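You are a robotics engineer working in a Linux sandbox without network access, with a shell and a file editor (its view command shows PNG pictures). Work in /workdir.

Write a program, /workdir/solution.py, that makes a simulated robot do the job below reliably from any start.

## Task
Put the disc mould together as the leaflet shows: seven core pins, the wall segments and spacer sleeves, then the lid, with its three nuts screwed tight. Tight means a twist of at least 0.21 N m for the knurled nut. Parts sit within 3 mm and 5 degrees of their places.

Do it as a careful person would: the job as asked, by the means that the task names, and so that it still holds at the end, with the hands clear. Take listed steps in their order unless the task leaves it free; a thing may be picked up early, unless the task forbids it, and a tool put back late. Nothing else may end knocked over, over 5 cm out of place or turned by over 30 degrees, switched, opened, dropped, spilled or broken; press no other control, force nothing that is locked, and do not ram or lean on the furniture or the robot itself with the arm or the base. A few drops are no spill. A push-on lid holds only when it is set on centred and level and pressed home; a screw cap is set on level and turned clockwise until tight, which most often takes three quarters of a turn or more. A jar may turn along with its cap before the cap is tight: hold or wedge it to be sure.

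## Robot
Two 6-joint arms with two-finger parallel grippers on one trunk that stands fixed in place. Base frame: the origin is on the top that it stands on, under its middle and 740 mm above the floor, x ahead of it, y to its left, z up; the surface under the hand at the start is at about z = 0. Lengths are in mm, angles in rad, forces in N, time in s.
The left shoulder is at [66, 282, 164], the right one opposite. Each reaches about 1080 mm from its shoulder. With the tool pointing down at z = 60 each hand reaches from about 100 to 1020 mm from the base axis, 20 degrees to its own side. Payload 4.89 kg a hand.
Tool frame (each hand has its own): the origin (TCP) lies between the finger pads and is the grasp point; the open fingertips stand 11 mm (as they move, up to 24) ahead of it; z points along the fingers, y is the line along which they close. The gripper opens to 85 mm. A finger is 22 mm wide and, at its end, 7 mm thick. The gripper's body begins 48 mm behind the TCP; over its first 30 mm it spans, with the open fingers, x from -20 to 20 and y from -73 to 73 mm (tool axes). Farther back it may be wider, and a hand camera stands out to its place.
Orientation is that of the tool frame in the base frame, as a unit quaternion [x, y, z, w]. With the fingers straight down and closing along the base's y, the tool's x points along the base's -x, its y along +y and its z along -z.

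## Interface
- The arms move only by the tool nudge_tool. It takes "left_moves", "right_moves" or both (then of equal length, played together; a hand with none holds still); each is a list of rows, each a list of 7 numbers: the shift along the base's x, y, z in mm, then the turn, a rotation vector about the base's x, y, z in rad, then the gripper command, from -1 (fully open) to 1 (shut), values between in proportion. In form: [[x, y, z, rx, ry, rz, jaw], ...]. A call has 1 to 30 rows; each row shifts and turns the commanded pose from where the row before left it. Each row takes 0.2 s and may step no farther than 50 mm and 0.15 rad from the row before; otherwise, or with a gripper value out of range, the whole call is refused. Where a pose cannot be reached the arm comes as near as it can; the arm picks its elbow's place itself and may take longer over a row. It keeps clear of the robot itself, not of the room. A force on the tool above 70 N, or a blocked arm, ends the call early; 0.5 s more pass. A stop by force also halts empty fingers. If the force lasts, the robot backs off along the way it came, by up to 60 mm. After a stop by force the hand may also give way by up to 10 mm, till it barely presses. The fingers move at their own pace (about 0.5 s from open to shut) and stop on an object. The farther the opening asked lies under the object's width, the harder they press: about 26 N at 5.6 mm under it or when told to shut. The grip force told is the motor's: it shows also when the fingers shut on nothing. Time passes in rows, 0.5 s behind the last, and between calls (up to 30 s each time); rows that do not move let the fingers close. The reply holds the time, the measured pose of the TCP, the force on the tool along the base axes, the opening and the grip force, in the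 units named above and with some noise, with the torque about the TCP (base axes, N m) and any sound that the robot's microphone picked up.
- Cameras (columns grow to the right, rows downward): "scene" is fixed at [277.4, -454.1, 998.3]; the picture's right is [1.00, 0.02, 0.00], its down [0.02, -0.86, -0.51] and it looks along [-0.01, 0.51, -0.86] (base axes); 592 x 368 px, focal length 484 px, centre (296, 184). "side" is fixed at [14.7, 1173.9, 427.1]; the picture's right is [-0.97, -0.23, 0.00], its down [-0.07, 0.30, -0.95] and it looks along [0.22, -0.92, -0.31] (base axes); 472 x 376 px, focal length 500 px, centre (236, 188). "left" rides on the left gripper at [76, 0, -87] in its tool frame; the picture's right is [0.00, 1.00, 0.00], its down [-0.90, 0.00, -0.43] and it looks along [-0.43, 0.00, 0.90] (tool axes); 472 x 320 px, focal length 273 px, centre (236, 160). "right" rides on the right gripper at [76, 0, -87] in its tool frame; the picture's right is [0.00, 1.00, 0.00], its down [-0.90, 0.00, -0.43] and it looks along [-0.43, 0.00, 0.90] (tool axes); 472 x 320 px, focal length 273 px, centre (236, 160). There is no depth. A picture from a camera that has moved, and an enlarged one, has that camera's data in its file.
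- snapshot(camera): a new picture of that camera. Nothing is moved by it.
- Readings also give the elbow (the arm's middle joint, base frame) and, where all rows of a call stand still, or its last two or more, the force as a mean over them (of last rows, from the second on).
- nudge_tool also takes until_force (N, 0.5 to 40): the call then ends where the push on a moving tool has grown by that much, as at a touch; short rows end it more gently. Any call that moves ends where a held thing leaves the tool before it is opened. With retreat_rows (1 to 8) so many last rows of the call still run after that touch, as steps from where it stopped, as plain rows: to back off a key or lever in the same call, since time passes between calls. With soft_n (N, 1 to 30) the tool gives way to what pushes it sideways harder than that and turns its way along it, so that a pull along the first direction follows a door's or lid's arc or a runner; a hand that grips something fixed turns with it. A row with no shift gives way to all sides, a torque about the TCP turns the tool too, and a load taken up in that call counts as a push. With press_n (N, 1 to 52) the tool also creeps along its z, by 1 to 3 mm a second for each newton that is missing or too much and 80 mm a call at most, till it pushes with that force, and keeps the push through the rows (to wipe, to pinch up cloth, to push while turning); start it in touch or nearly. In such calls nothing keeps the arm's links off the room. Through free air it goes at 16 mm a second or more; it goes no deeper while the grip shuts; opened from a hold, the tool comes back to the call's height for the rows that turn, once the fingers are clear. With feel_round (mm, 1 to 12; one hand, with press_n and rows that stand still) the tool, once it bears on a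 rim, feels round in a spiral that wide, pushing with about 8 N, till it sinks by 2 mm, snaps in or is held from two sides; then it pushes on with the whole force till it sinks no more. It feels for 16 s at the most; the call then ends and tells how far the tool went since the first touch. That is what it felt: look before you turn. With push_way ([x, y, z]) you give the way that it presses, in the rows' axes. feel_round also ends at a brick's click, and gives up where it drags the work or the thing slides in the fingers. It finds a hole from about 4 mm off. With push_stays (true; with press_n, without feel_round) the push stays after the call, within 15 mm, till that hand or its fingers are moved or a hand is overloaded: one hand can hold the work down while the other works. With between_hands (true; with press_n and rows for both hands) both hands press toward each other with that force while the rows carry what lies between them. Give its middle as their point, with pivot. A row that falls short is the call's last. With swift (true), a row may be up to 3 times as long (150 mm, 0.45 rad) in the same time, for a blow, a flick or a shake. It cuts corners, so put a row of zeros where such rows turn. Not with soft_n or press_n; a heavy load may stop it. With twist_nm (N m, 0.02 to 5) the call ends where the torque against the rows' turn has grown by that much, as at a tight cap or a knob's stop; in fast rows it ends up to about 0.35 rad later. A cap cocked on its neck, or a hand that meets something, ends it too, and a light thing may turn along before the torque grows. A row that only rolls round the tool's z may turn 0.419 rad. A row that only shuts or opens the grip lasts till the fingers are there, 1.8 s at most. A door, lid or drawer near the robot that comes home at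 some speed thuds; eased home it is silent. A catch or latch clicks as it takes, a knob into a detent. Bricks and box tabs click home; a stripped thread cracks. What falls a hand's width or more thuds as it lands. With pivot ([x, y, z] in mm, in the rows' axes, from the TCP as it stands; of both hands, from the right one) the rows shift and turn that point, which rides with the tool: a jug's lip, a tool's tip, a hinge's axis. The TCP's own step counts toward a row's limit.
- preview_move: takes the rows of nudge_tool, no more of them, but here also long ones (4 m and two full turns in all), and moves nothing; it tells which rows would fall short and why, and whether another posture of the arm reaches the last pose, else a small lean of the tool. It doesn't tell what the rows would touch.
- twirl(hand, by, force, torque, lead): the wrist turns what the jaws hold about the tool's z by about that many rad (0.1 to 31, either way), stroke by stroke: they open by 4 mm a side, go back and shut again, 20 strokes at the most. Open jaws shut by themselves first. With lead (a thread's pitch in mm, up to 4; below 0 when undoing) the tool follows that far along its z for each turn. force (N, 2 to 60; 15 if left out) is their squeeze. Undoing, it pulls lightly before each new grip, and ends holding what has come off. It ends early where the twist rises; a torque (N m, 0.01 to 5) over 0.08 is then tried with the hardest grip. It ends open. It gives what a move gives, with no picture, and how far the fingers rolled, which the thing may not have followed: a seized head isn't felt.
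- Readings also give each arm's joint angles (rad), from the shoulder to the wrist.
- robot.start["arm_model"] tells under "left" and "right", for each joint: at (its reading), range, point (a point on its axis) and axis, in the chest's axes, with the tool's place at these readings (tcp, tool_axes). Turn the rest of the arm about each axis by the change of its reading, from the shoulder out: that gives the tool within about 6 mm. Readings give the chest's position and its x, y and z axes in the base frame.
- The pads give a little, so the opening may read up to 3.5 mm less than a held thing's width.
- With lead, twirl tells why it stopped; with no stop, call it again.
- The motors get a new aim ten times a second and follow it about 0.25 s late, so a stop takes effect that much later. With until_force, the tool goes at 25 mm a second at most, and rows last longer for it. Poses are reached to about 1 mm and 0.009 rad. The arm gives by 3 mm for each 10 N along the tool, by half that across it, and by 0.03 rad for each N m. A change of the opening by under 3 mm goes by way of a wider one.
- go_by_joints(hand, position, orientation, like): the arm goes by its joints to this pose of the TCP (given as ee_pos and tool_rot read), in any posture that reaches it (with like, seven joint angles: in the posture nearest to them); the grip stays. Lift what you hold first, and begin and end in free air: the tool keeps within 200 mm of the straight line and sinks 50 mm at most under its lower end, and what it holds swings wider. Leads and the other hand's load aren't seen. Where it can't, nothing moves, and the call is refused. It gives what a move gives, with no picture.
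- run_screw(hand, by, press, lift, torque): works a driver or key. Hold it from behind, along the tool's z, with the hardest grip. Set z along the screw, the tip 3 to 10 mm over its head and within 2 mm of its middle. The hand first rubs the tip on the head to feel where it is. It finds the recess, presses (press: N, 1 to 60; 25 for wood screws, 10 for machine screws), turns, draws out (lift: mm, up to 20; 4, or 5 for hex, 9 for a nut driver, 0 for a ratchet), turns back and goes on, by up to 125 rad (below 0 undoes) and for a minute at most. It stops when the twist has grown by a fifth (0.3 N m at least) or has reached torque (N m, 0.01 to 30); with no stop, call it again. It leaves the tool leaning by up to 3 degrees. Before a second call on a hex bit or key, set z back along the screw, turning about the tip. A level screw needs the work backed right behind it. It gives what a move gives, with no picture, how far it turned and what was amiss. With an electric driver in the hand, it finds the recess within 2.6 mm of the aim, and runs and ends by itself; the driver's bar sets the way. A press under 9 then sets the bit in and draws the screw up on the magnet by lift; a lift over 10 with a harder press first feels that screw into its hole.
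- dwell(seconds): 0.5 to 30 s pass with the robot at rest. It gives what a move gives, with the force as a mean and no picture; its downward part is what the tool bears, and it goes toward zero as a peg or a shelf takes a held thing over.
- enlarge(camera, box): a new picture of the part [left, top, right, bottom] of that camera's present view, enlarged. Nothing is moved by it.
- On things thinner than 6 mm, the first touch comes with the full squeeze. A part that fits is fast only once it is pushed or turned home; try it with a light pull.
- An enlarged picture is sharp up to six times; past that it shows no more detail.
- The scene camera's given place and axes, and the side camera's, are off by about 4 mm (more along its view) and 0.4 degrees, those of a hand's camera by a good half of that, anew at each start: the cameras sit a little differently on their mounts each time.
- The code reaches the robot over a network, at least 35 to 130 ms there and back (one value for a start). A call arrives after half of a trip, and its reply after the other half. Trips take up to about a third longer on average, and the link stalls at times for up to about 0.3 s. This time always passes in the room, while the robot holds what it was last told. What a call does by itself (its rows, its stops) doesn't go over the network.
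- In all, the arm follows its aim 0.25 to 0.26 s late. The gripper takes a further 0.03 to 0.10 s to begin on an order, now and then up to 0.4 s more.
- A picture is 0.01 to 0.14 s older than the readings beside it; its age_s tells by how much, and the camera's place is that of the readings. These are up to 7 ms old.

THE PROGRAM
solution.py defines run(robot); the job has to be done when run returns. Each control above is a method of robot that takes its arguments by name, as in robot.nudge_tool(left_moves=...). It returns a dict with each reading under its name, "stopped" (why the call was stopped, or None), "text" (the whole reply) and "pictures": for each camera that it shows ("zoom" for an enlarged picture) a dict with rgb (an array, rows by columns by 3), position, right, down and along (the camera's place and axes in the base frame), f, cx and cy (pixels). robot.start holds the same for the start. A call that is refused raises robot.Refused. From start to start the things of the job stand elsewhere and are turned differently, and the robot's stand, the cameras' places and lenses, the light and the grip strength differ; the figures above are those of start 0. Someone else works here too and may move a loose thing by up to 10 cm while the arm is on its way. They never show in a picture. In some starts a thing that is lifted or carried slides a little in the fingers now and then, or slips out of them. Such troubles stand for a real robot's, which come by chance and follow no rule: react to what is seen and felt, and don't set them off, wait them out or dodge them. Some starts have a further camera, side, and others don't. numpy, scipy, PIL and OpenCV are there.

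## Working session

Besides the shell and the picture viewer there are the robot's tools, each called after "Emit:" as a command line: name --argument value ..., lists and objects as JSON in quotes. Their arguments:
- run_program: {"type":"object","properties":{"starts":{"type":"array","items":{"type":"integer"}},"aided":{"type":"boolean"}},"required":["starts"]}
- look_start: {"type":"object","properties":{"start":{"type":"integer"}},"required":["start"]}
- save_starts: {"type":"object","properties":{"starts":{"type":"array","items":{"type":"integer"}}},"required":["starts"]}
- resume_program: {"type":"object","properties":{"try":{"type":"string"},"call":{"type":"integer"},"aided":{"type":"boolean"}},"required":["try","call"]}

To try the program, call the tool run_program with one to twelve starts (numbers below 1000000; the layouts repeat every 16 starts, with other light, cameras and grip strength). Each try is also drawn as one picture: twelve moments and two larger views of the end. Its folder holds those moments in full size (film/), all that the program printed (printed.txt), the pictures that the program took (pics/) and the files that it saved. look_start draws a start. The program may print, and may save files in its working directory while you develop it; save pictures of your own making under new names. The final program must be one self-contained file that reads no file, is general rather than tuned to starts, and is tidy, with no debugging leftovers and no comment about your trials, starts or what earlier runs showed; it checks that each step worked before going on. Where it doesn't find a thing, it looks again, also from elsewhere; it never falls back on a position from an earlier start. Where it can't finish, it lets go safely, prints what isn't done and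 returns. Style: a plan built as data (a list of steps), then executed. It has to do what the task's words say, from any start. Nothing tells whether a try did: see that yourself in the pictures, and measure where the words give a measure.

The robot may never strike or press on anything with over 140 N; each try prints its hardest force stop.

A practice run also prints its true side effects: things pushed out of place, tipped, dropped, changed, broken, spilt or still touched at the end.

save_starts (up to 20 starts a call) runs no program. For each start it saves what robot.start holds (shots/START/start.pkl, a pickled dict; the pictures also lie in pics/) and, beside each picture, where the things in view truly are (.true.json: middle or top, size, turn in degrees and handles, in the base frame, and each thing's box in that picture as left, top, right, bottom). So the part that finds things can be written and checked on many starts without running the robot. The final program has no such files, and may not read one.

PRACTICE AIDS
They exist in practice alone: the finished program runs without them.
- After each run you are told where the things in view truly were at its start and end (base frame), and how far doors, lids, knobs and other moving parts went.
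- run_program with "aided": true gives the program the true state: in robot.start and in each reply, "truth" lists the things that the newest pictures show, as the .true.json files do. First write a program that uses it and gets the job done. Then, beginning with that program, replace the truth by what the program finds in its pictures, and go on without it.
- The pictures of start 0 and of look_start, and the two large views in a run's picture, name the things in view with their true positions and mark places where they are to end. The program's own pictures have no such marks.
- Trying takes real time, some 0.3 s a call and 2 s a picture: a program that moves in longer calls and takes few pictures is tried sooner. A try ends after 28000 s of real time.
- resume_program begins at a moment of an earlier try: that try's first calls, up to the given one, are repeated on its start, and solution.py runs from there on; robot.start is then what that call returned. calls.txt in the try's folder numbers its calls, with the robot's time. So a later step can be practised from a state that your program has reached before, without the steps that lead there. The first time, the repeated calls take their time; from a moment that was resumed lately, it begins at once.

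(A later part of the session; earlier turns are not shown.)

View /workdir/dev/a.png

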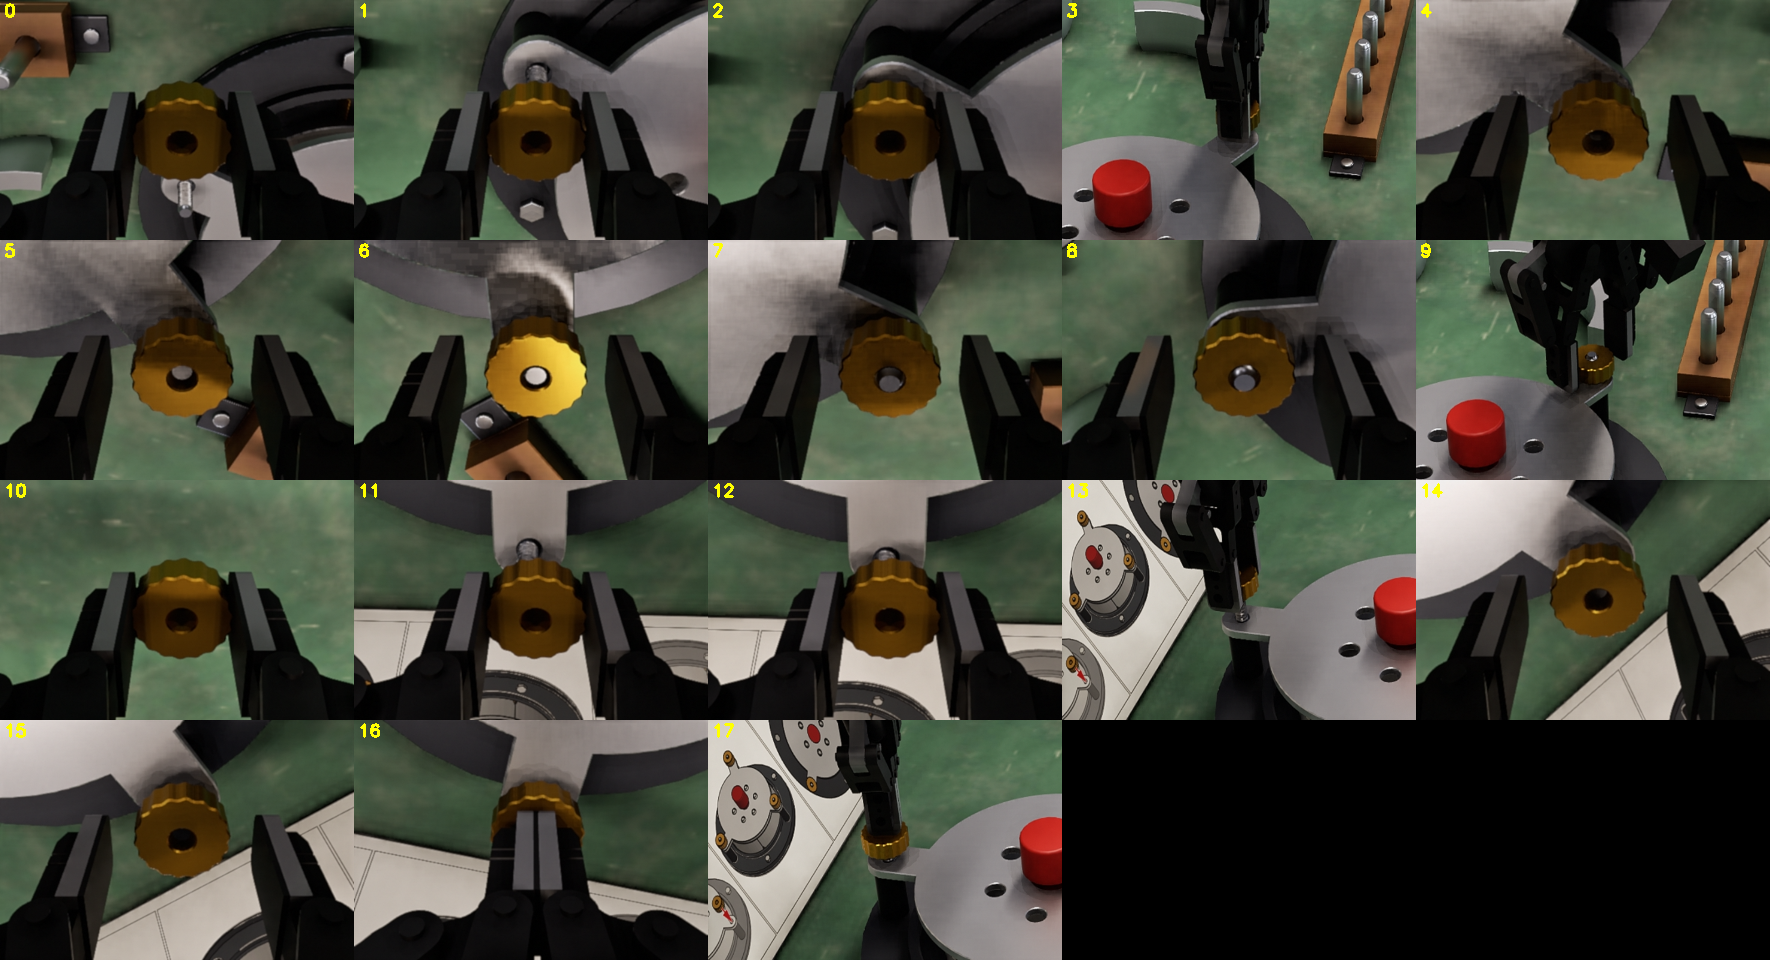

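```bash
cd /workdir && ls . src dev runs && cat src/00_head.py src/10_kin.py
```

```text
.:
dev
pics
runs
shots
solution.py
src
start0

dev:
a.png
a1.py
b.png
c.png
corr0.npy
fitbase.py
g.py
rect.py
sc0.png
sc1.png
sc2.png
sc3.png
t_self.py
v.py

runs:
002_start1
003_start0
004_start0
005_start0
006_start0
007_start0
007_start14
007_start2
007_start9
008_start16
009_start0

src:
00_head.py
10_kin.py
"""Assemble the disc mould: core pins, wall segments, spacer sleeves, lid, knurled nuts.

Lengths are in mm and angles in rad; a pose is a 4 x 4 matrix in the base frame.
A part's own frame has its origin in the middle of its foot and z along its axis;
for a wall segment the origin is the centre of its arc and x points to its middle.
"""
from dataclasses import dataclass, field

import cv2
import numpy as np
from scipy.optimize import least_squares
from scipy.spatial.transform import Rotation

DEG = np.pi / 180
UP = np.array([0.0, 0.0, 1.0])

# The mould's base, in a frame whose x points from its middle to a stud.
PLATE_R, PLATE_TOP = 130.0, 14.0
DISC_R, DISC_TOP = 74.2, 26.3
RING_R, RING_TOP = (91.0, 97.0), 22.0
HOLE_PITCH, HOLE_R, HOLE_FLOOR = 38.0, 7.4, 4.0
HOLE_ANGLES = np.arange(30, 390, 60) * DEG
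STUD_PITCH, STUD_R, STUD_TOP = 113.0, 4.0, 74.0
STUD_ANGLES = np.array([0, 120, 240]) * DEG
BOLT_PITCH, BOLT_TOP = 115.0, 19.0

# The parts.
PIN_R, PIN_LENGTH, PIN_FLAT_R = 6.0, 54.0, 3.9
WALL_R, WALL_HEIGHT, WALL_HALF_ARC = (76.0, 90.0), 36.0, 59.3 * DEG
SLEEVE_R, SLEEVE_HEIGHT = 10.0, 36.0
LID_R, LID_THICK, EAR_R, EAR_HOLE_R, LID_HOLE_R = 90.0, 6.0, 13.5, 5.5, 7.3
KNOB_R, KNOB_TOP = 18.5, 38.0
NUT_R, NUT_HEIGHT, NUT_BORE_R, NUT_LEAD = 15.3, 16.0, 4.4, 1.25
LID_SEAT = PLATE_TOP + WALL_HEIGHT
NUT_SEAT = LID_SEAT + LID_THICK
NUT_ON_THREAD = 64.5

# The pin rack and the leaflet's stand.
RACK_HALF, RACK_TOP, RACK_PITCH, RACK_FLOOR = (135.0, 19.5), 20.0, 38.0, 5.0
LEAFLET_HALF_WIDTH, LEAFLET_DEPTH, LEAFLET_TOP = 211.0, 193.0, 265.0


class Trouble(Exception):
    """Something did not go as planned; the step may be tried again."""


# ---------------------------------------------------------------- geometry

def pose(position=(0, 0, 0), rotation=np.eye(3)):
    T = np.eye(4)
    T[:3, :3], T[:3, 3] = rotation, position
    return T


def turn(vector):
    return Rotation.from_rotvec(vector).as_matrix()


def flat_pose(x, y, z=0.0, yaw=0.0):
    return pose((x, y, z), turn(UP * yaw))


def shifted(T, offset):
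    return pose(T[:3, 3] + offset, T[:3, :3])


def inverse(T):
    return pose(-T[:3, :3].T @ T[:3, 3], T[:3, :3].T)


def apply(T, points):
    return np.asarray(points, float) @ T[:3, :3].T + T[:3, 3]


def turn_between(A, B):
    """The rotation vector, in base axes, that takes pose A's axes to pose B's."""
    return Rotation.from_matrix(B[:3, :3] @ A[:3, :3].T).as_rotvec()


def yaw_of(T):
    return np.arctan2(T[1, 0], T[0, 0])


def tilt_of(T):
    return np.arccos(np.clip(T[2, 2], -1, 1))


def wrap(angle, period=2 * np.pi):
    return (angle + period / 2) % period - period / 2


def polar(radius, angle, z=0.0):
    angle = np.asarray(angle, float)
    return np.stack(np.broadcast_arrays(radius * np.cos(angle), radius * np.sin(angle), z), -1)


def around(count):
    return np.arange(count) * 2 * np.pi / count


def length(vectors):
    return np.linalg.norm(vectors, axis=-1)


def unit(vectors):
    return vectors / np.maximum(length(vectors), 1e-9)[..., None]


def grid(xs, ys, zs):
    return np.stack(np.meshgrid(xs, ys, zs, indexing="ij"), -1).reshape(-1, 3)


def tool_down(yaw=0.0, lean=0.0):
    """Tool axes with the fingers down; a positive lean points them away from the camera."""
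    return turn(UP * yaw) @ turn((0, -lean, 0)) @ np.diag([-1.0, 1.0, -1.0])


def from_outside(*gaps):
    """Signed distance to a solid, from the signed distances to its mutually square faces."""
    gaps = np.stack(np.broadcast_arrays(*gaps), -1)
    return length(np.maximum(gaps, 0)) + np.minimum(gaps.max(-1), 0)


def to_cylinder(p, radius, foot, top, centre=(0.0, 0.0)):
    across = np.hypot(p[..., 0] - centre[0], p[..., 1] - centre[1])
    return from_outside(across - radius, np.maximum(foot - p[..., 2], p[..., 2] - top))


def to_box(p, low, high):
    return from_outside(*(np.maximum(low[i] - p[..., i], p[..., i] - high[i]) for i in range(3)))


def to_capsule(p, start, end, radius):
    axis = end - start
    share = np.clip((p - start) @ axis / max(axis @ axis, 1e-9), 0, 1)
    return length(p - start - share[..., None] * axis) - radius


# ---------------------------------------------------------------- the robot's shape

UPPER_ARM, FOREARM, WRIST_LINK, WRIST_TO_TCP = 425.0, 392.0, 100.0, 242.0
SHOULDER_OFFSET, ELBOW_OFFSET, WRIST_OFFSET = 138.0, 7.0, 134.0
BEARING_LIMIT, ROLL_LIMIT = 166 * DEG, 170 * DEG
CAMERA_MOUNT = pose((75.55, 0, -87.6), np.array([[0, -0.9022, -0.4313], [1, 0, 0], [0, -0.4313, 0.9022]]))
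TRUNK = [(np.array([0.0, 0.0, 0.0]), np.array([0.0, 0.0, 30.0]), 48.0),
         (np.array([15.0, 0.0, 85.0]), np.array([-100.0, 0.0, 85.0]), 38.0),
         (np.array([-10.0, 0.0, 100.0]), np.array([-150.0, 0.0, 850.0]), 25.0)]


def finger_reach(opening):
    """How far the fingertips stand ahead of the TCP."""
    return 24 - 57 + np.sqrt(57 ** 2 - (opening / 2 - 6) ** 2)


def hand_spheres(opening):
    """Gripper and camera as spheres in the tool frame: rows of x, y, z, radius."""
    half, tip = opening / 2, finger_reach(opening)
    groups = []
    for side in (-1, 1):
        groups += [(grid([-9, 0, 9], side * (half + np.array([2, 5])), tip - np.array([2, 9, 16, 26, 36])), 2),
                   (grid([-7, 7], [side * (half + 9)], [tip - 22, tip - 30]), 5),
                   (grid([-7, 7], [side * (half + 14)], [tip - 40]), 7),
                   (grid([-9, 9], [side * (half + 20)], [tip - 54]), 11),
                   (grid([-8, 8], [side * (37 + half * 0.55)], [-68, -85]), 13)]
    groups += [(grid([0], [-18, 18], [-68]), 20),
               (grid([0], [0], [-105, -135, -165]), 44),
               (grid([55], [0], [-112]), 18),
               (grid([81], [-9, 9], [-98]), 22)]
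    return np.vstack([np.c_[points, np.full(len(points), radius)] for points, radius in groups])


class Kinematics:
    """Closed-form model of one arm in its elbow-up posture.

    A stance is (bearing of the arm's plane, radius of the wrist in it, height of the TCP,
    pitch, sideways lean, roll). Straight lines between stances keep within the joints' ranges.
    """

    def __init__(self, foot, shoulder_height):
        self.foot = np.array([foot[0], foot[1], 0.0])
        self.hub = self.foot + UP * shoulder_height
        self.side = -np.sign(foot[1])

    def stance(self, T):
        axis = T[:3, 2]
        wrist = T[:3, 3] - WRIST_TO_TCP * axis - self.foot
        radius = np.sqrt(max(wrist[0] ** 2 + wrist[1] ** 2 - WRIST_OFFSET ** 2, 0.0))
        bearing = wrap(np.arctan2(wrist[1], wrist[0]) - np.arctan2(self.side * WRIST_OFFSET, radius))
        outward, sideways = polar(1, [bearing, bearing + np.pi / 2])
        pitch = np.arctan2(axis @ outward, -axis[2])
        lean = np.arcsin(np.clip(axis @ sideways, -1, 1))
        back = -np.cos(pitch) * outward - np.sin(pitch) * UP
        roll = np.arctan2(np.cross(axis, back) @ T[:3, 0], back @ T[:3, 0])
        return np.array([bearing, radius, T[2, 3], pitch, lean, roll])

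    def tool(self, stance):
        bearing, radius, height, pitch, lean, roll = stance
        outward, sideways = polar(1, [bearing, bearing + np.pi / 2])
        back = -np.cos(pitch) * outward - np.sin(pitch) * UP
        axis = np.cos(lean) * (np.sin(pitch) * outward - np.cos(pitch) * UP) + np.sin(lean) * sideways
        x = np.cos(roll) * back + np.sin(roll) * np.cross(axis, back)
        position = self.foot + radius * outward + self.side * WRIST_OFFSET * sideways + WRIST_TO_TCP * axis
        position[2] = height
        return pose(position, np.array([x, np.cross(axis, x), axis]).T)

    def links(self, T):
        """Capsules from the foot to the flange, or None if the joints cannot take the pose."""
        bearing, radius, _, pitch, _, roll = self.stance(T)
        if abs(bearing) > BEARING_LIMIT or abs(roll) > ROLL_LIMIT or radius < 60:
            return None
        outward, sideways = polar(1, [bearing, bearing + np.pi / 2])
        sideways = sideways * self.side
        wrist = T[:3, 3] - WRIST_TO_TCP * T[:3, 2]
        knuckle = wrist - WRIST_LINK * (np.cos(pitch) * outward + np.sin(pitch) * UP)
        out, rise = (knuckle - self.hub) @ outward, knuckle[2] - self.hub[2]
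        span = np.hypot(out, rise)
        if not 130 < span < UPPER_ARM + FOREARM - 8:
            return None
        slope = np.arctan2(rise, out) + np.arccos((UPPER_ARM ** 2 + span ** 2 - FOREARM ** 2) / (2 * UPPER_ARM * span))
        if not -15 * DEG < slope < 178 * DEG:
            return None
        shoulder = self.hub + SHOULDER_OFFSET * sideways
        elbow = self.hub + UPPER_ARM * (np.cos(slope) * outward + np.sin(slope) * UP)
        forearm_end = knuckle - (WRIST_OFFSET - ELBOW_OFFSET) * sideways
        return [(self.foot, self.foot + 10 * UP, 76.0),
                (self.foot, self.hub + 15 * UP, 62.0),
                (self.hub, shoulder + 15 * sideways, 62.0),
                (shoulder, elbow + SHOULDER_OFFSET * sideways, 56.0),
                (elbow + (SHOULDER_OFFSET + 15) * sideways, elbow, 62.0),
                (elbow + ELBOW_OFFSET * sideways, forearm_end, 42.0),
                (forearm_end - 15 * sideways, knuckle, 44.0),
                (knuckle - 0.15 * (wrist - knuckle), wrist, 44.0),
                (wrist - 15 * T[:3, 2], wrist + 70 * T[:3, 2], 44.0)]


def capsule_spheres(capsules, count=5):
    return np.vstack([np.c_[np.linspace(a, b, count), np.full(count, radius)] for a, b, radius in capsules])


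def to_capsules(p, capsules):
    return np.min([to_capsule(p, *capsule) for capsule in capsules], axis=0)


def own_clearance(links, held):
    """The least gap between the outer end of an arm (spheres `held`) and its own inner links."""
    wrist = capsule_spheres(links[6:], 3)
    outer = np.vstack([held, wrist])
    return min((to_capsules(outer[:, :3], links[:4]) - outer[:, 3]).min(),
               (to_capsule(held[:, :3], *links[5]) - held[:, 3]).min())
```

```bash
cd /workdir && cat dev/t_self.py dev/a1.py dev/g.py dev/v.py dev/fitbase.py
```

```text
import pickle
def run(robot):
    r=robot.start; log=[]; pics=[]
    K={h:Kinematics(np.array(r['arm_model'][h]['point'][0])[:2], r['chest position'][2]) for h in ('left','right')}
    cmd={h:pose(r[h+'_ee_pos'],Rotation.from_quat(r[h+'_tool_rot']).as_matrix()) for h in K}
    def rows(h,Ts,jaw=-1):
        out=[];A=cmd[h]
        for T in Ts: out.append([float(v) for v in np.r_[T[:3,3]-A[:3,3],turn_between(A,T),jaw]]);A=T
        return out
    def line(h,A,B,n): return [K[h].tool(s) for s in np.linspace(K[h].stance(A),K[h].stance(B),n+1)[1:]]
    def go(h,T,jaw=-1):
        for n in range(1,90):
            Ts=line(h,cmd[h],T,n); R=np.array(rows(h,Ts))
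            if length(R[:,:3]).max()<48 and length(R[:,3:6]).max()<.145: break
        for i in range(0,n,30):
            r=robot.nudge_tool(**{h+'_moves':rows(h,Ts[i:i+30],jaw)}); cmd[h]=Ts[i:i+30][-1]
        log.append(('go',h,T,r)); return r
    def zoom(cam,P,k,tag):
        c=robot.start['pictures'][cam]; v=np.array(P)-c['position']; u=c['cx']+c['f']*(v@c['right'])/(v@c['along']); w=c['cy']+c['f']*(v@c['down'])/(v@c['along'])
        z=robot.enlarge(camera=cam,box=[int(max(u-k,0)),int(max(w-k*.8,0)),int(u+k),int(w+k*.8)]); pics.append((tag,dict(cmd),z['pictures']['zoom']))
    go('left',shifted(cmd['left'],UP*40))
    go('left',K['left'].tool([160*DEG,520,330,0,0,0]))
    for yaw,jaw in((0,-1),(90,-1),(90,.65)):
        go('right',pose((330,330,150),tool_down(yaw*DEG)),jaw); zoom('side',(330,330,220),85,1-jaw)
    go('right',pose((400,-200,300),tool_down(0)))
    for cam in('scene','side'): zoom(cam,(0,0,150),70,None)
    go('right',pose((250,-100,300),tool_down(40*DEG,-70*DEG)))
    pics.append((None,dict(cmd),robot.snapshot(camera='right')['pictures']['right']))
    go('right',pose((20,-220,250),tool_down(90*DEG,20*DEG)))
    pics.append((None,dict(cmd),robot.snapshot(camera='right')['pictures']['right']))
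    go('right',pose((450,-350,250),tool_down(0)))
    rng=np.random.default_rng(0); h='right'; n=0
    while n<330:
        c=[K[h].foot,K[h].foot,np.zeros(3),K['left'].foot][n%4]
        P=c+polar(rng.uniform(90,300) if n%4<2 else rng.uniform(50,200),rng.uniform(-2.2,2.2),rng.uniform(25,70))
        if P[0]<-30: continue
        T=pose(P,tool_down(rng.uniform(-np.pi,np.pi),rng.choice([0,0,15,30,45,-15])*DEG))
        L=K[h].links(T)
        if L is None: continue
        S=hand_spheres(45); S=np.c_[apply(T,S[:,:3]),S[:,3]]
        A=np.vstack([S,capsule_spheres(L[5:])])
        g=(own_clearance(L,S),(to_capsules(A[:,:3],TRUNK)-A[:,3]).min(),(to_capsules(A[:,:3],K['left'].links(cmd['left']))-A[:,3]).min())
        if not -20<min(g)<45: continue
        H=shifted(T,-100*T[:3,2])
        Ts=line(h,cmd[h],H,8)+[T]
        try: t=robot.preview_move(right_moves=rows(h,Ts,-.06))['text']
        except robot.Refused as e: t='REF '+str(e)
        log.append(('pv',g,T,t)); n+=1
    pickle.dump((log,pics),open('log.pkl','wb'))
import sys,pickle,glob,re; sys.path.insert(0,'dev')
exec(open('src/00_head.py').read()+open('src/10_kin.py').read())
from g import proj; from v import sheet
log,pics=pickle.load(open(sorted(glob.glob('runs/*_start0/log.pkl'))[-1],'rb'))
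K={'left':Kinematics((60,420),164.1),'right':Kinematics((60,-420),164.1)}
for x in log:
    if x[0]=='go': _,h,T,r=x; print(h,np.round(np.array(r[h+'_ee_pos'])-T[:3,3],1),np.round(K[h].stance(T),2),r[h+'_joint angles'],np.round(K[h].links(T)[5][0]-r[h+'_elbow']))
res={0:[],1:[],2:[]}
for x in log:
    if x[0]=='pv':
        _,g,T,t=x; k=int(np.argmin(g)); ok=t.startswith('every'); m=re.search(r'short: row ([\d, ]+)',t)
        res[k].append((round(min(g)),'ok' if ok else ('X' if m and '9' in m.group(1) else 'p')))
for k in res:
    for o in ('ok','X','p'): print(k,o,sorted(a for a,b in res[k] if b==o))
ims=[]
for tag,cmd,c in pics:
    im=cv2.resize(c['rgb'],None,fx=1.5,fy=1.5); im=(255*(im/255.)**.6).astype(np.uint8)
    S=capsule_spheres(TRUNK,8)
    if tag is not None: S=hand_spheres(tag*42.5); S=np.c_[apply(cmd['right'],S[:,:3]),S[:,3]]; S=np.vstack([S,capsule_spheres(K['right'].links(cmd['right'])[7:],2)])
    m=np.zeros(im.shape[:2],np.uint8)
    for s in S:
        d=(s[:3]-c['position'])@c['along']
        if d>50: cv2.circle(m,tuple(map(int,proj(c,s[:3])*1.5)),int(s[3]*c['f']/d*1.5+.5),255,-1)
    cv2.drawContours(im,cv2.findContours(m,cv2.RETR_EXTERNAL,cv2.CHAIN_APPROX_NONE)[0],-1,(255,0,0),1); ims.append(im)
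sheet(ims,4,'dev/a.png',.6)
import numpy as np, cv2, pickle
from scipy.spatial.transform import Rotation as Rot
from scipy.optimize import least_squares
from scipy.ndimage import map_coordinates
np.set_printoptions(precision=3,suppress=True,linewidth=200)
def camRT(c,corr=None):
    R=np.array([c['right'],c['down'],c['along']]).T
    u,_,vt=np.linalg.svd(R); R=u@vt
    p=np.array(c['position'],float)
    if corr is not None:
        p=p+R@corr[:3]; R=R@Rot.from_rotvec(corr[3:6]*1e-3).as_matrix()
    return R,p
def proj(c,P,corr=None):
    R,p=camRT(c,corr); v=(np.asarray(P,float)-p)@R
    return np.stack([c['cx']+c['f']*v[...,0]/v[...,2]-.5,c['cy']+c['f']*v[...,1]/v[...,2]-.5],-1)
def ray(c,uv,corr=None):
    R,p=camRT(c,corr); uv=np.asarray(uv,float)
    d=np.stack([(uv[...,0]+.5-c['cx'])/c['f'],(uv[...,1]+.5-c['cy'])/c['f'],np.ones(uv.shape[:-1])],-1)@R.T
    return p,d
def back(c,uv,z,corr=None):
    p,d=ray(c,uv,corr); return p+d*((z-p[2])/d[...,2])[...,None]
def circ(x,y,z,r,n=48,a0=0,a1=2*np.pi):
    a=np.linspace(a0,a1,n,endpoint=False)
    return np.stack([x+r*np.cos(a),y+r*np.sin(a),np.full(n,z,float)],-1)
def edges(c,P,N,rng,corr=None,pol=1):
    g=cv2.GaussianBlur(c['rgb'].astype(np.float32).mean(2),(0,0),0.7)
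    uv=proj(c,P,corr); T=np.cross([0,0,1],N); t=proj(c,P+.01*T,corr)-uv; n=np.stack([t[:,1],-t[:,0]],1); n/=np.linalg.norm(n,axis=1)[:,None]
    n*=np.sign(((proj(c,P+.01*N,corr)-uv)*n).sum(1))[:,None]
    s=np.arange(-rng,rng+.01,.25); Q=uv[:,None]+s[None,:,None]*n[:,None]
    I=map_coordinates(g,[Q[...,1],Q[...,0]],order=3,mode='nearest'); d=np.gradient(I,axis=1)*pol
    k=d.argmax(1); ok=(Q[...,0].min(1)>1)&(Q[...,0].max(1)<470)&(Q[...,1].min(1)>1)&(Q[...,1].max(1)<318)&(k>0)&(k<len(s)-1)&(d.max(1)>2)
    k=np.clip(k,1,len(s)-2); i=np.arange(len(k)); a,b,e=d[i,k-1],d[i,k],d[i,k+1]
    off=s[k]+.25*.5*(a-e)/np.minimum(a-2*b+e,-1e-6)
    return uv+off[:,None]*n,n,ok
import cv2,numpy as np
def sheet(ims,cols,path,scale=1.0,bgr=False):
    ims=[np.ascontiguousarray(i if bgr else i[:,:,::-1]) for i in ims]
    h=max(i.shape[0] for i in ims); w=max(i.shape[1] for i in ims)
    out=np.zeros((-(-len(ims)//cols)*h,cols*w,3),np.uint8)
    for k,i in enumerate(ims):
        out[k//cols*h:k//cols*h+i.shape[0],k%cols*w:k%cols*w+i.shape[1]]=i
        cv2.putText(out,str(k),(k%cols*w+4,k//cols*h+16),0,0.55,(0,255,255),2)
    if scale!=1: out=cv2.resize(out,None,fx=scale,fy=scale,interpolation=cv2.INTER_CUBIC if scale>1 else cv2.INTER_AREA)
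    cv2.imwrite(path,out)
import sys; sys.path.insert(0,'dev')
from g import *; from v import *
L5=pickle.load(open('runs/005_start0/log.pkl','rb'))
L=[x for x in pickle.load(open('runs/004_start0/log.pkl','rb')) if x[0][-1]=='z']+[x for x in L5 if x[0]=='base']
def model(p):
    x,y,z,a,rp,rh,rd,zd=p[:8]
    P=[];N=[]
    for k in range(7):
        r=rp*(k<6); b=a+k*np.pi/3
        P.append(circ(x+r*np.cos(b),y+r*np.sin(b),z,rh,24)); N.append(circ(0,0,0,1,24))
    P.append(circ(x,y,z+zd,rd,96)); N.append(-circ(0,0,0,1,96))
    return np.vstack(P),np.vstack(N)
C=[x[4] for x in L]
p=np.array([379.4,199.6,29,np.pi/2,38,7.4,74.1,0, -2.3,3.5,2,0,3.5,-4.])
for rng in (10,8,5,3,2,2,2):
    P,N=model(p); E=[edges(c,P,N,rng,p[8:]) for c in C]
    def res(q):
        P,_=model(q)
        return np.concatenate([((proj(c,P,q[8:])-e)*n).sum(1)[ok] for c,(e,n,ok) in zip(C,E)]+[q[8:11]/30,q[11:]/50])
    s=least_squares(res,p,loss='cauchy',f_scale=rng/6); p=s.x
print(rng,p,np.median(abs(s.fun)))
P,_=model(p)
for c,(e,n,ok) in zip(C,E):
    r=((proj(c,P,p[8:])-e)*n).sum(1); ok=ok&(abs(r)<1.5)
    print(np.linalg.lstsq(n[ok],r[ok],rcond=None)[0],end=' ')
print()
corr=p[8:]; np.save('dev/corr0.npy',corr)
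def tri(obs):
    A=np.zeros((3,3));b=np.zeros(3)
    for i,uv in obs:
        o,d=ray(L5[i][4],uv,corr); d=d/np.linalg.norm(d); M=np.eye(3)-np.outer(d,d); A+=M;b+=M@o
    X=np.linalg.solve(A,b); return X,[proj(L5[i][4],X,corr)-uv for i,uv in obs]
print('stud1 top',tri([(5,(1708-1416,266)),(14,(735-472,886-640)),(19,(698-472,1199-960))]))
print('stud2 top',tri([(6,(207,583-320)),(15,(1228-944,878-640)),(20,(1171-944,1207-960))]))
print('stud1 foot',tri([(5,(1580-1416,27)),(19,(773-472,1035-960))]))
print('stud1 thr',tri([(5,(1660-1416,182)),(14,(719-472,809-640)),(19,(727-472,1135-960))]))
print('bolt',tri([(0,(238,56)),(2,(711-472,30)),(7,(706-472,352-320)),(9,(1191-944,351-320))]))
print('lid ear',tri([(22,(723-472,37.5)),(23,(1207-944,11))]))
print('knob',tri([(22,(728.5-472,183.5)),(23,(1206-944,215))]))
print('leaf c1',tri([(29,(129,752-640)),(31,(1036-944,783-640))]))
print('leaf c2',tri([(29,(385,758-640)),(31,(1324-944,791-640))]))
for uv in ((129,112),(385,118)): print(back(L5[29][4],uv,0,corr),back(L5[29][4],uv,5,corr))
for uv in ((723-472,37.5),(604-472,256),(852-472,249),(723-472,20),(706-472,55),(740-472,55),(613-472,181),(840-472,181),(678.5-472,182),(775-472,179.5)): print(back(L5[22][4],uv,5,corr))
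for uv in ((124,160),(352,160),(155,160),(160,160),(169,160),(306,160),(316,160),(321,160)): print(back(L5[0][4],uv,14,corr),back(L5[0][4],uv,22,corr))
for uv in ((1488-1416,1095-960),(1813-1416,1095-960),(1488-1416,1142-960),(1814-1416,1142-960),(1472-1416,1118-960),(1831-1416,1118-960)): print('rack',back(L5[36][4],uv,20))
```

```bash
cd /workdir && sed -i "s/np.round(K\[h\].links(T)\[5\]\[0\]-r\[h+'_elbow'\]))/K[h].links(T) and np.round(K[h].links(T)[5][0]-r[h+'_elbow']))/" dev/a1.py && python dev/a1.py
```

```text
left [0.9 1.5 0.7] [  0.04 406.24 366.9    0.     0.     0.04] [-0.047, -0.201, 0.0, 1.696, 1.499, 1.571, -0.047] [-2. -1.  1.]
left [-0.5  0.8 -3.8] [  2.79 520.   330.     0.     0.     0.  ] [-2.793, 0.07, 0.0, 1.552, 1.62, 1.567, 0.002] [2. 0. 1.]
right [ 0.8  0.9 -3.6] [  1.06 785.78 150.     0.     0.     1.06] [1.056, 0.791, 0.0, 0.97, 1.761, 1.571, 1.056] [-1.  1.  3.]
right [ 1.  -0.7 -1. ] [  1.06 785.78 150.     0.     0.    -0.51] [1.054, 0.785, 0.0, 0.976, 1.759, 1.567, -0.515] [-1. -2. -0.]
right [-0.1 -0.8 -1.1] [  1.06 785.78 150.     0.     0.    -0.51] [1.054, 0.784, 0.0, 0.977, 1.761, 1.567, -0.513] [-1.  0.  1.]
right [-0.6 -1.5  1.1] [  0.24 382.16 300.     0.     0.     0.24] [0.23, -0.262, 0.0, 1.915, 1.651, 1.566, 0.234] [ 3. -2.  1.]
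right [ 0.5  0.3 -0.9] [  0.68 576.2  300.    -1.22  -0.02  -0.01] [0.679, 0.384, 0.0, 1.398, 0.56, 1.588, -0.003] [ 0. -1.  2.]
right [-3.7  8.8 -2.1] [  0.33   0.   250.     0.12   0.33  -1.22] [0.353, -1.393, 0.0, 2.356, 1.087, 1.246, -1.199] None
right [ 1.  -1.6 -2.8] [ -0.17 372.89 250.     0.     0.    -0.17] [-0.173, -0.257, 0.0, 2.047, 1.784, 1.567, -0.176] [-4. -3. -2.]
0 ok [3, 14, 19, 23, 25, 26, 27, 27, 28, 29, 29, 30, 30, 30, 30, 32, 32, 33, 33, 33, 34, 34, 34, 35, 35, 36, 36, 36, 37, 37, 37, 37, 37, 37, 37, 37, 37, 38, 38, 38, 38, 39, 39, 39, 39, 39, 39, 39, 39, 40, 40, 41, 41, 42, 42, 43, 44, 44, 44, 44]
0 X [-20, -18, -18, -17, -13, -12, -11, -10, -9, -9, -8, -6, -6, -5, -3, -2, -2, -2, -1, -1, 1, 1, 1, 2, 2, 3, 4, 4, 5, 6, 6, 7, 7, 8, 8, 8, 8, 8, 9, 9, 9, 9, 9, 9, 10, 10, 10, 10, 10, 10, 11, 11, 11, 11, 11, 12, 12, 12, 12, 13, 13, 14, 14, 14, 15, 15, 15, 16, 16, 17, 17, 17, 18, 18, 18, 18, 18, 19, 19, 20, 20, 20, 20, 21, 21, 22, 22, 23, 23, 23, 23, 23, 24, 25, 26, 27, 28, 28, 28, 28, 28, 29, 30, 32, 34, 35, 37]
0 p []
1 ok [-13, -9, -8, -6, -6, -5, -4, -2, -2, -1, -1, 3, 4, 5, 6, 6, 7, 8, 10, 13, 16, 17, 18, 20, 22, 22, 23, 24, 24, 25, 26, 26, 27, 28, 28, 29, 30, 32, 33, 33, 33, 33, 35, 36, 36, 38, 40, 41, 42, 43, 43]
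1 X [-20, -19, -19, -18, -17, -16, -16, -15, -15, -13, -12, -10, -9, -9, -8, -8, -7, -7, -6, -4, -4, -4, -2, -1, 0, 0, 1, 2, 5, 6, 7, 7, 9, 12, 16, 25, 26, 29]
1 p []
2 ok [26, 28, 29, 30, 32, 34, 34, 36, 36, 36, 38, 39, 39, 41, 42, 44, 45, 45, 45]
2 X [-20, -19, -19, -19, -19, -15, -14, -14, -13, -13, -12, -10, -10, -8, -8, -7, -7, -7, -5, -4, -3, -2, -1, -1, 0, 0, 1, 2, 3, 3, 4, 4, 5, 5, 6, 7, 7, 8, 11, 13, 17, 17, 17, 20, 20, 21, 22, 23, 23, 24, 26, 30, 39, 43, 43]
2 p []
```

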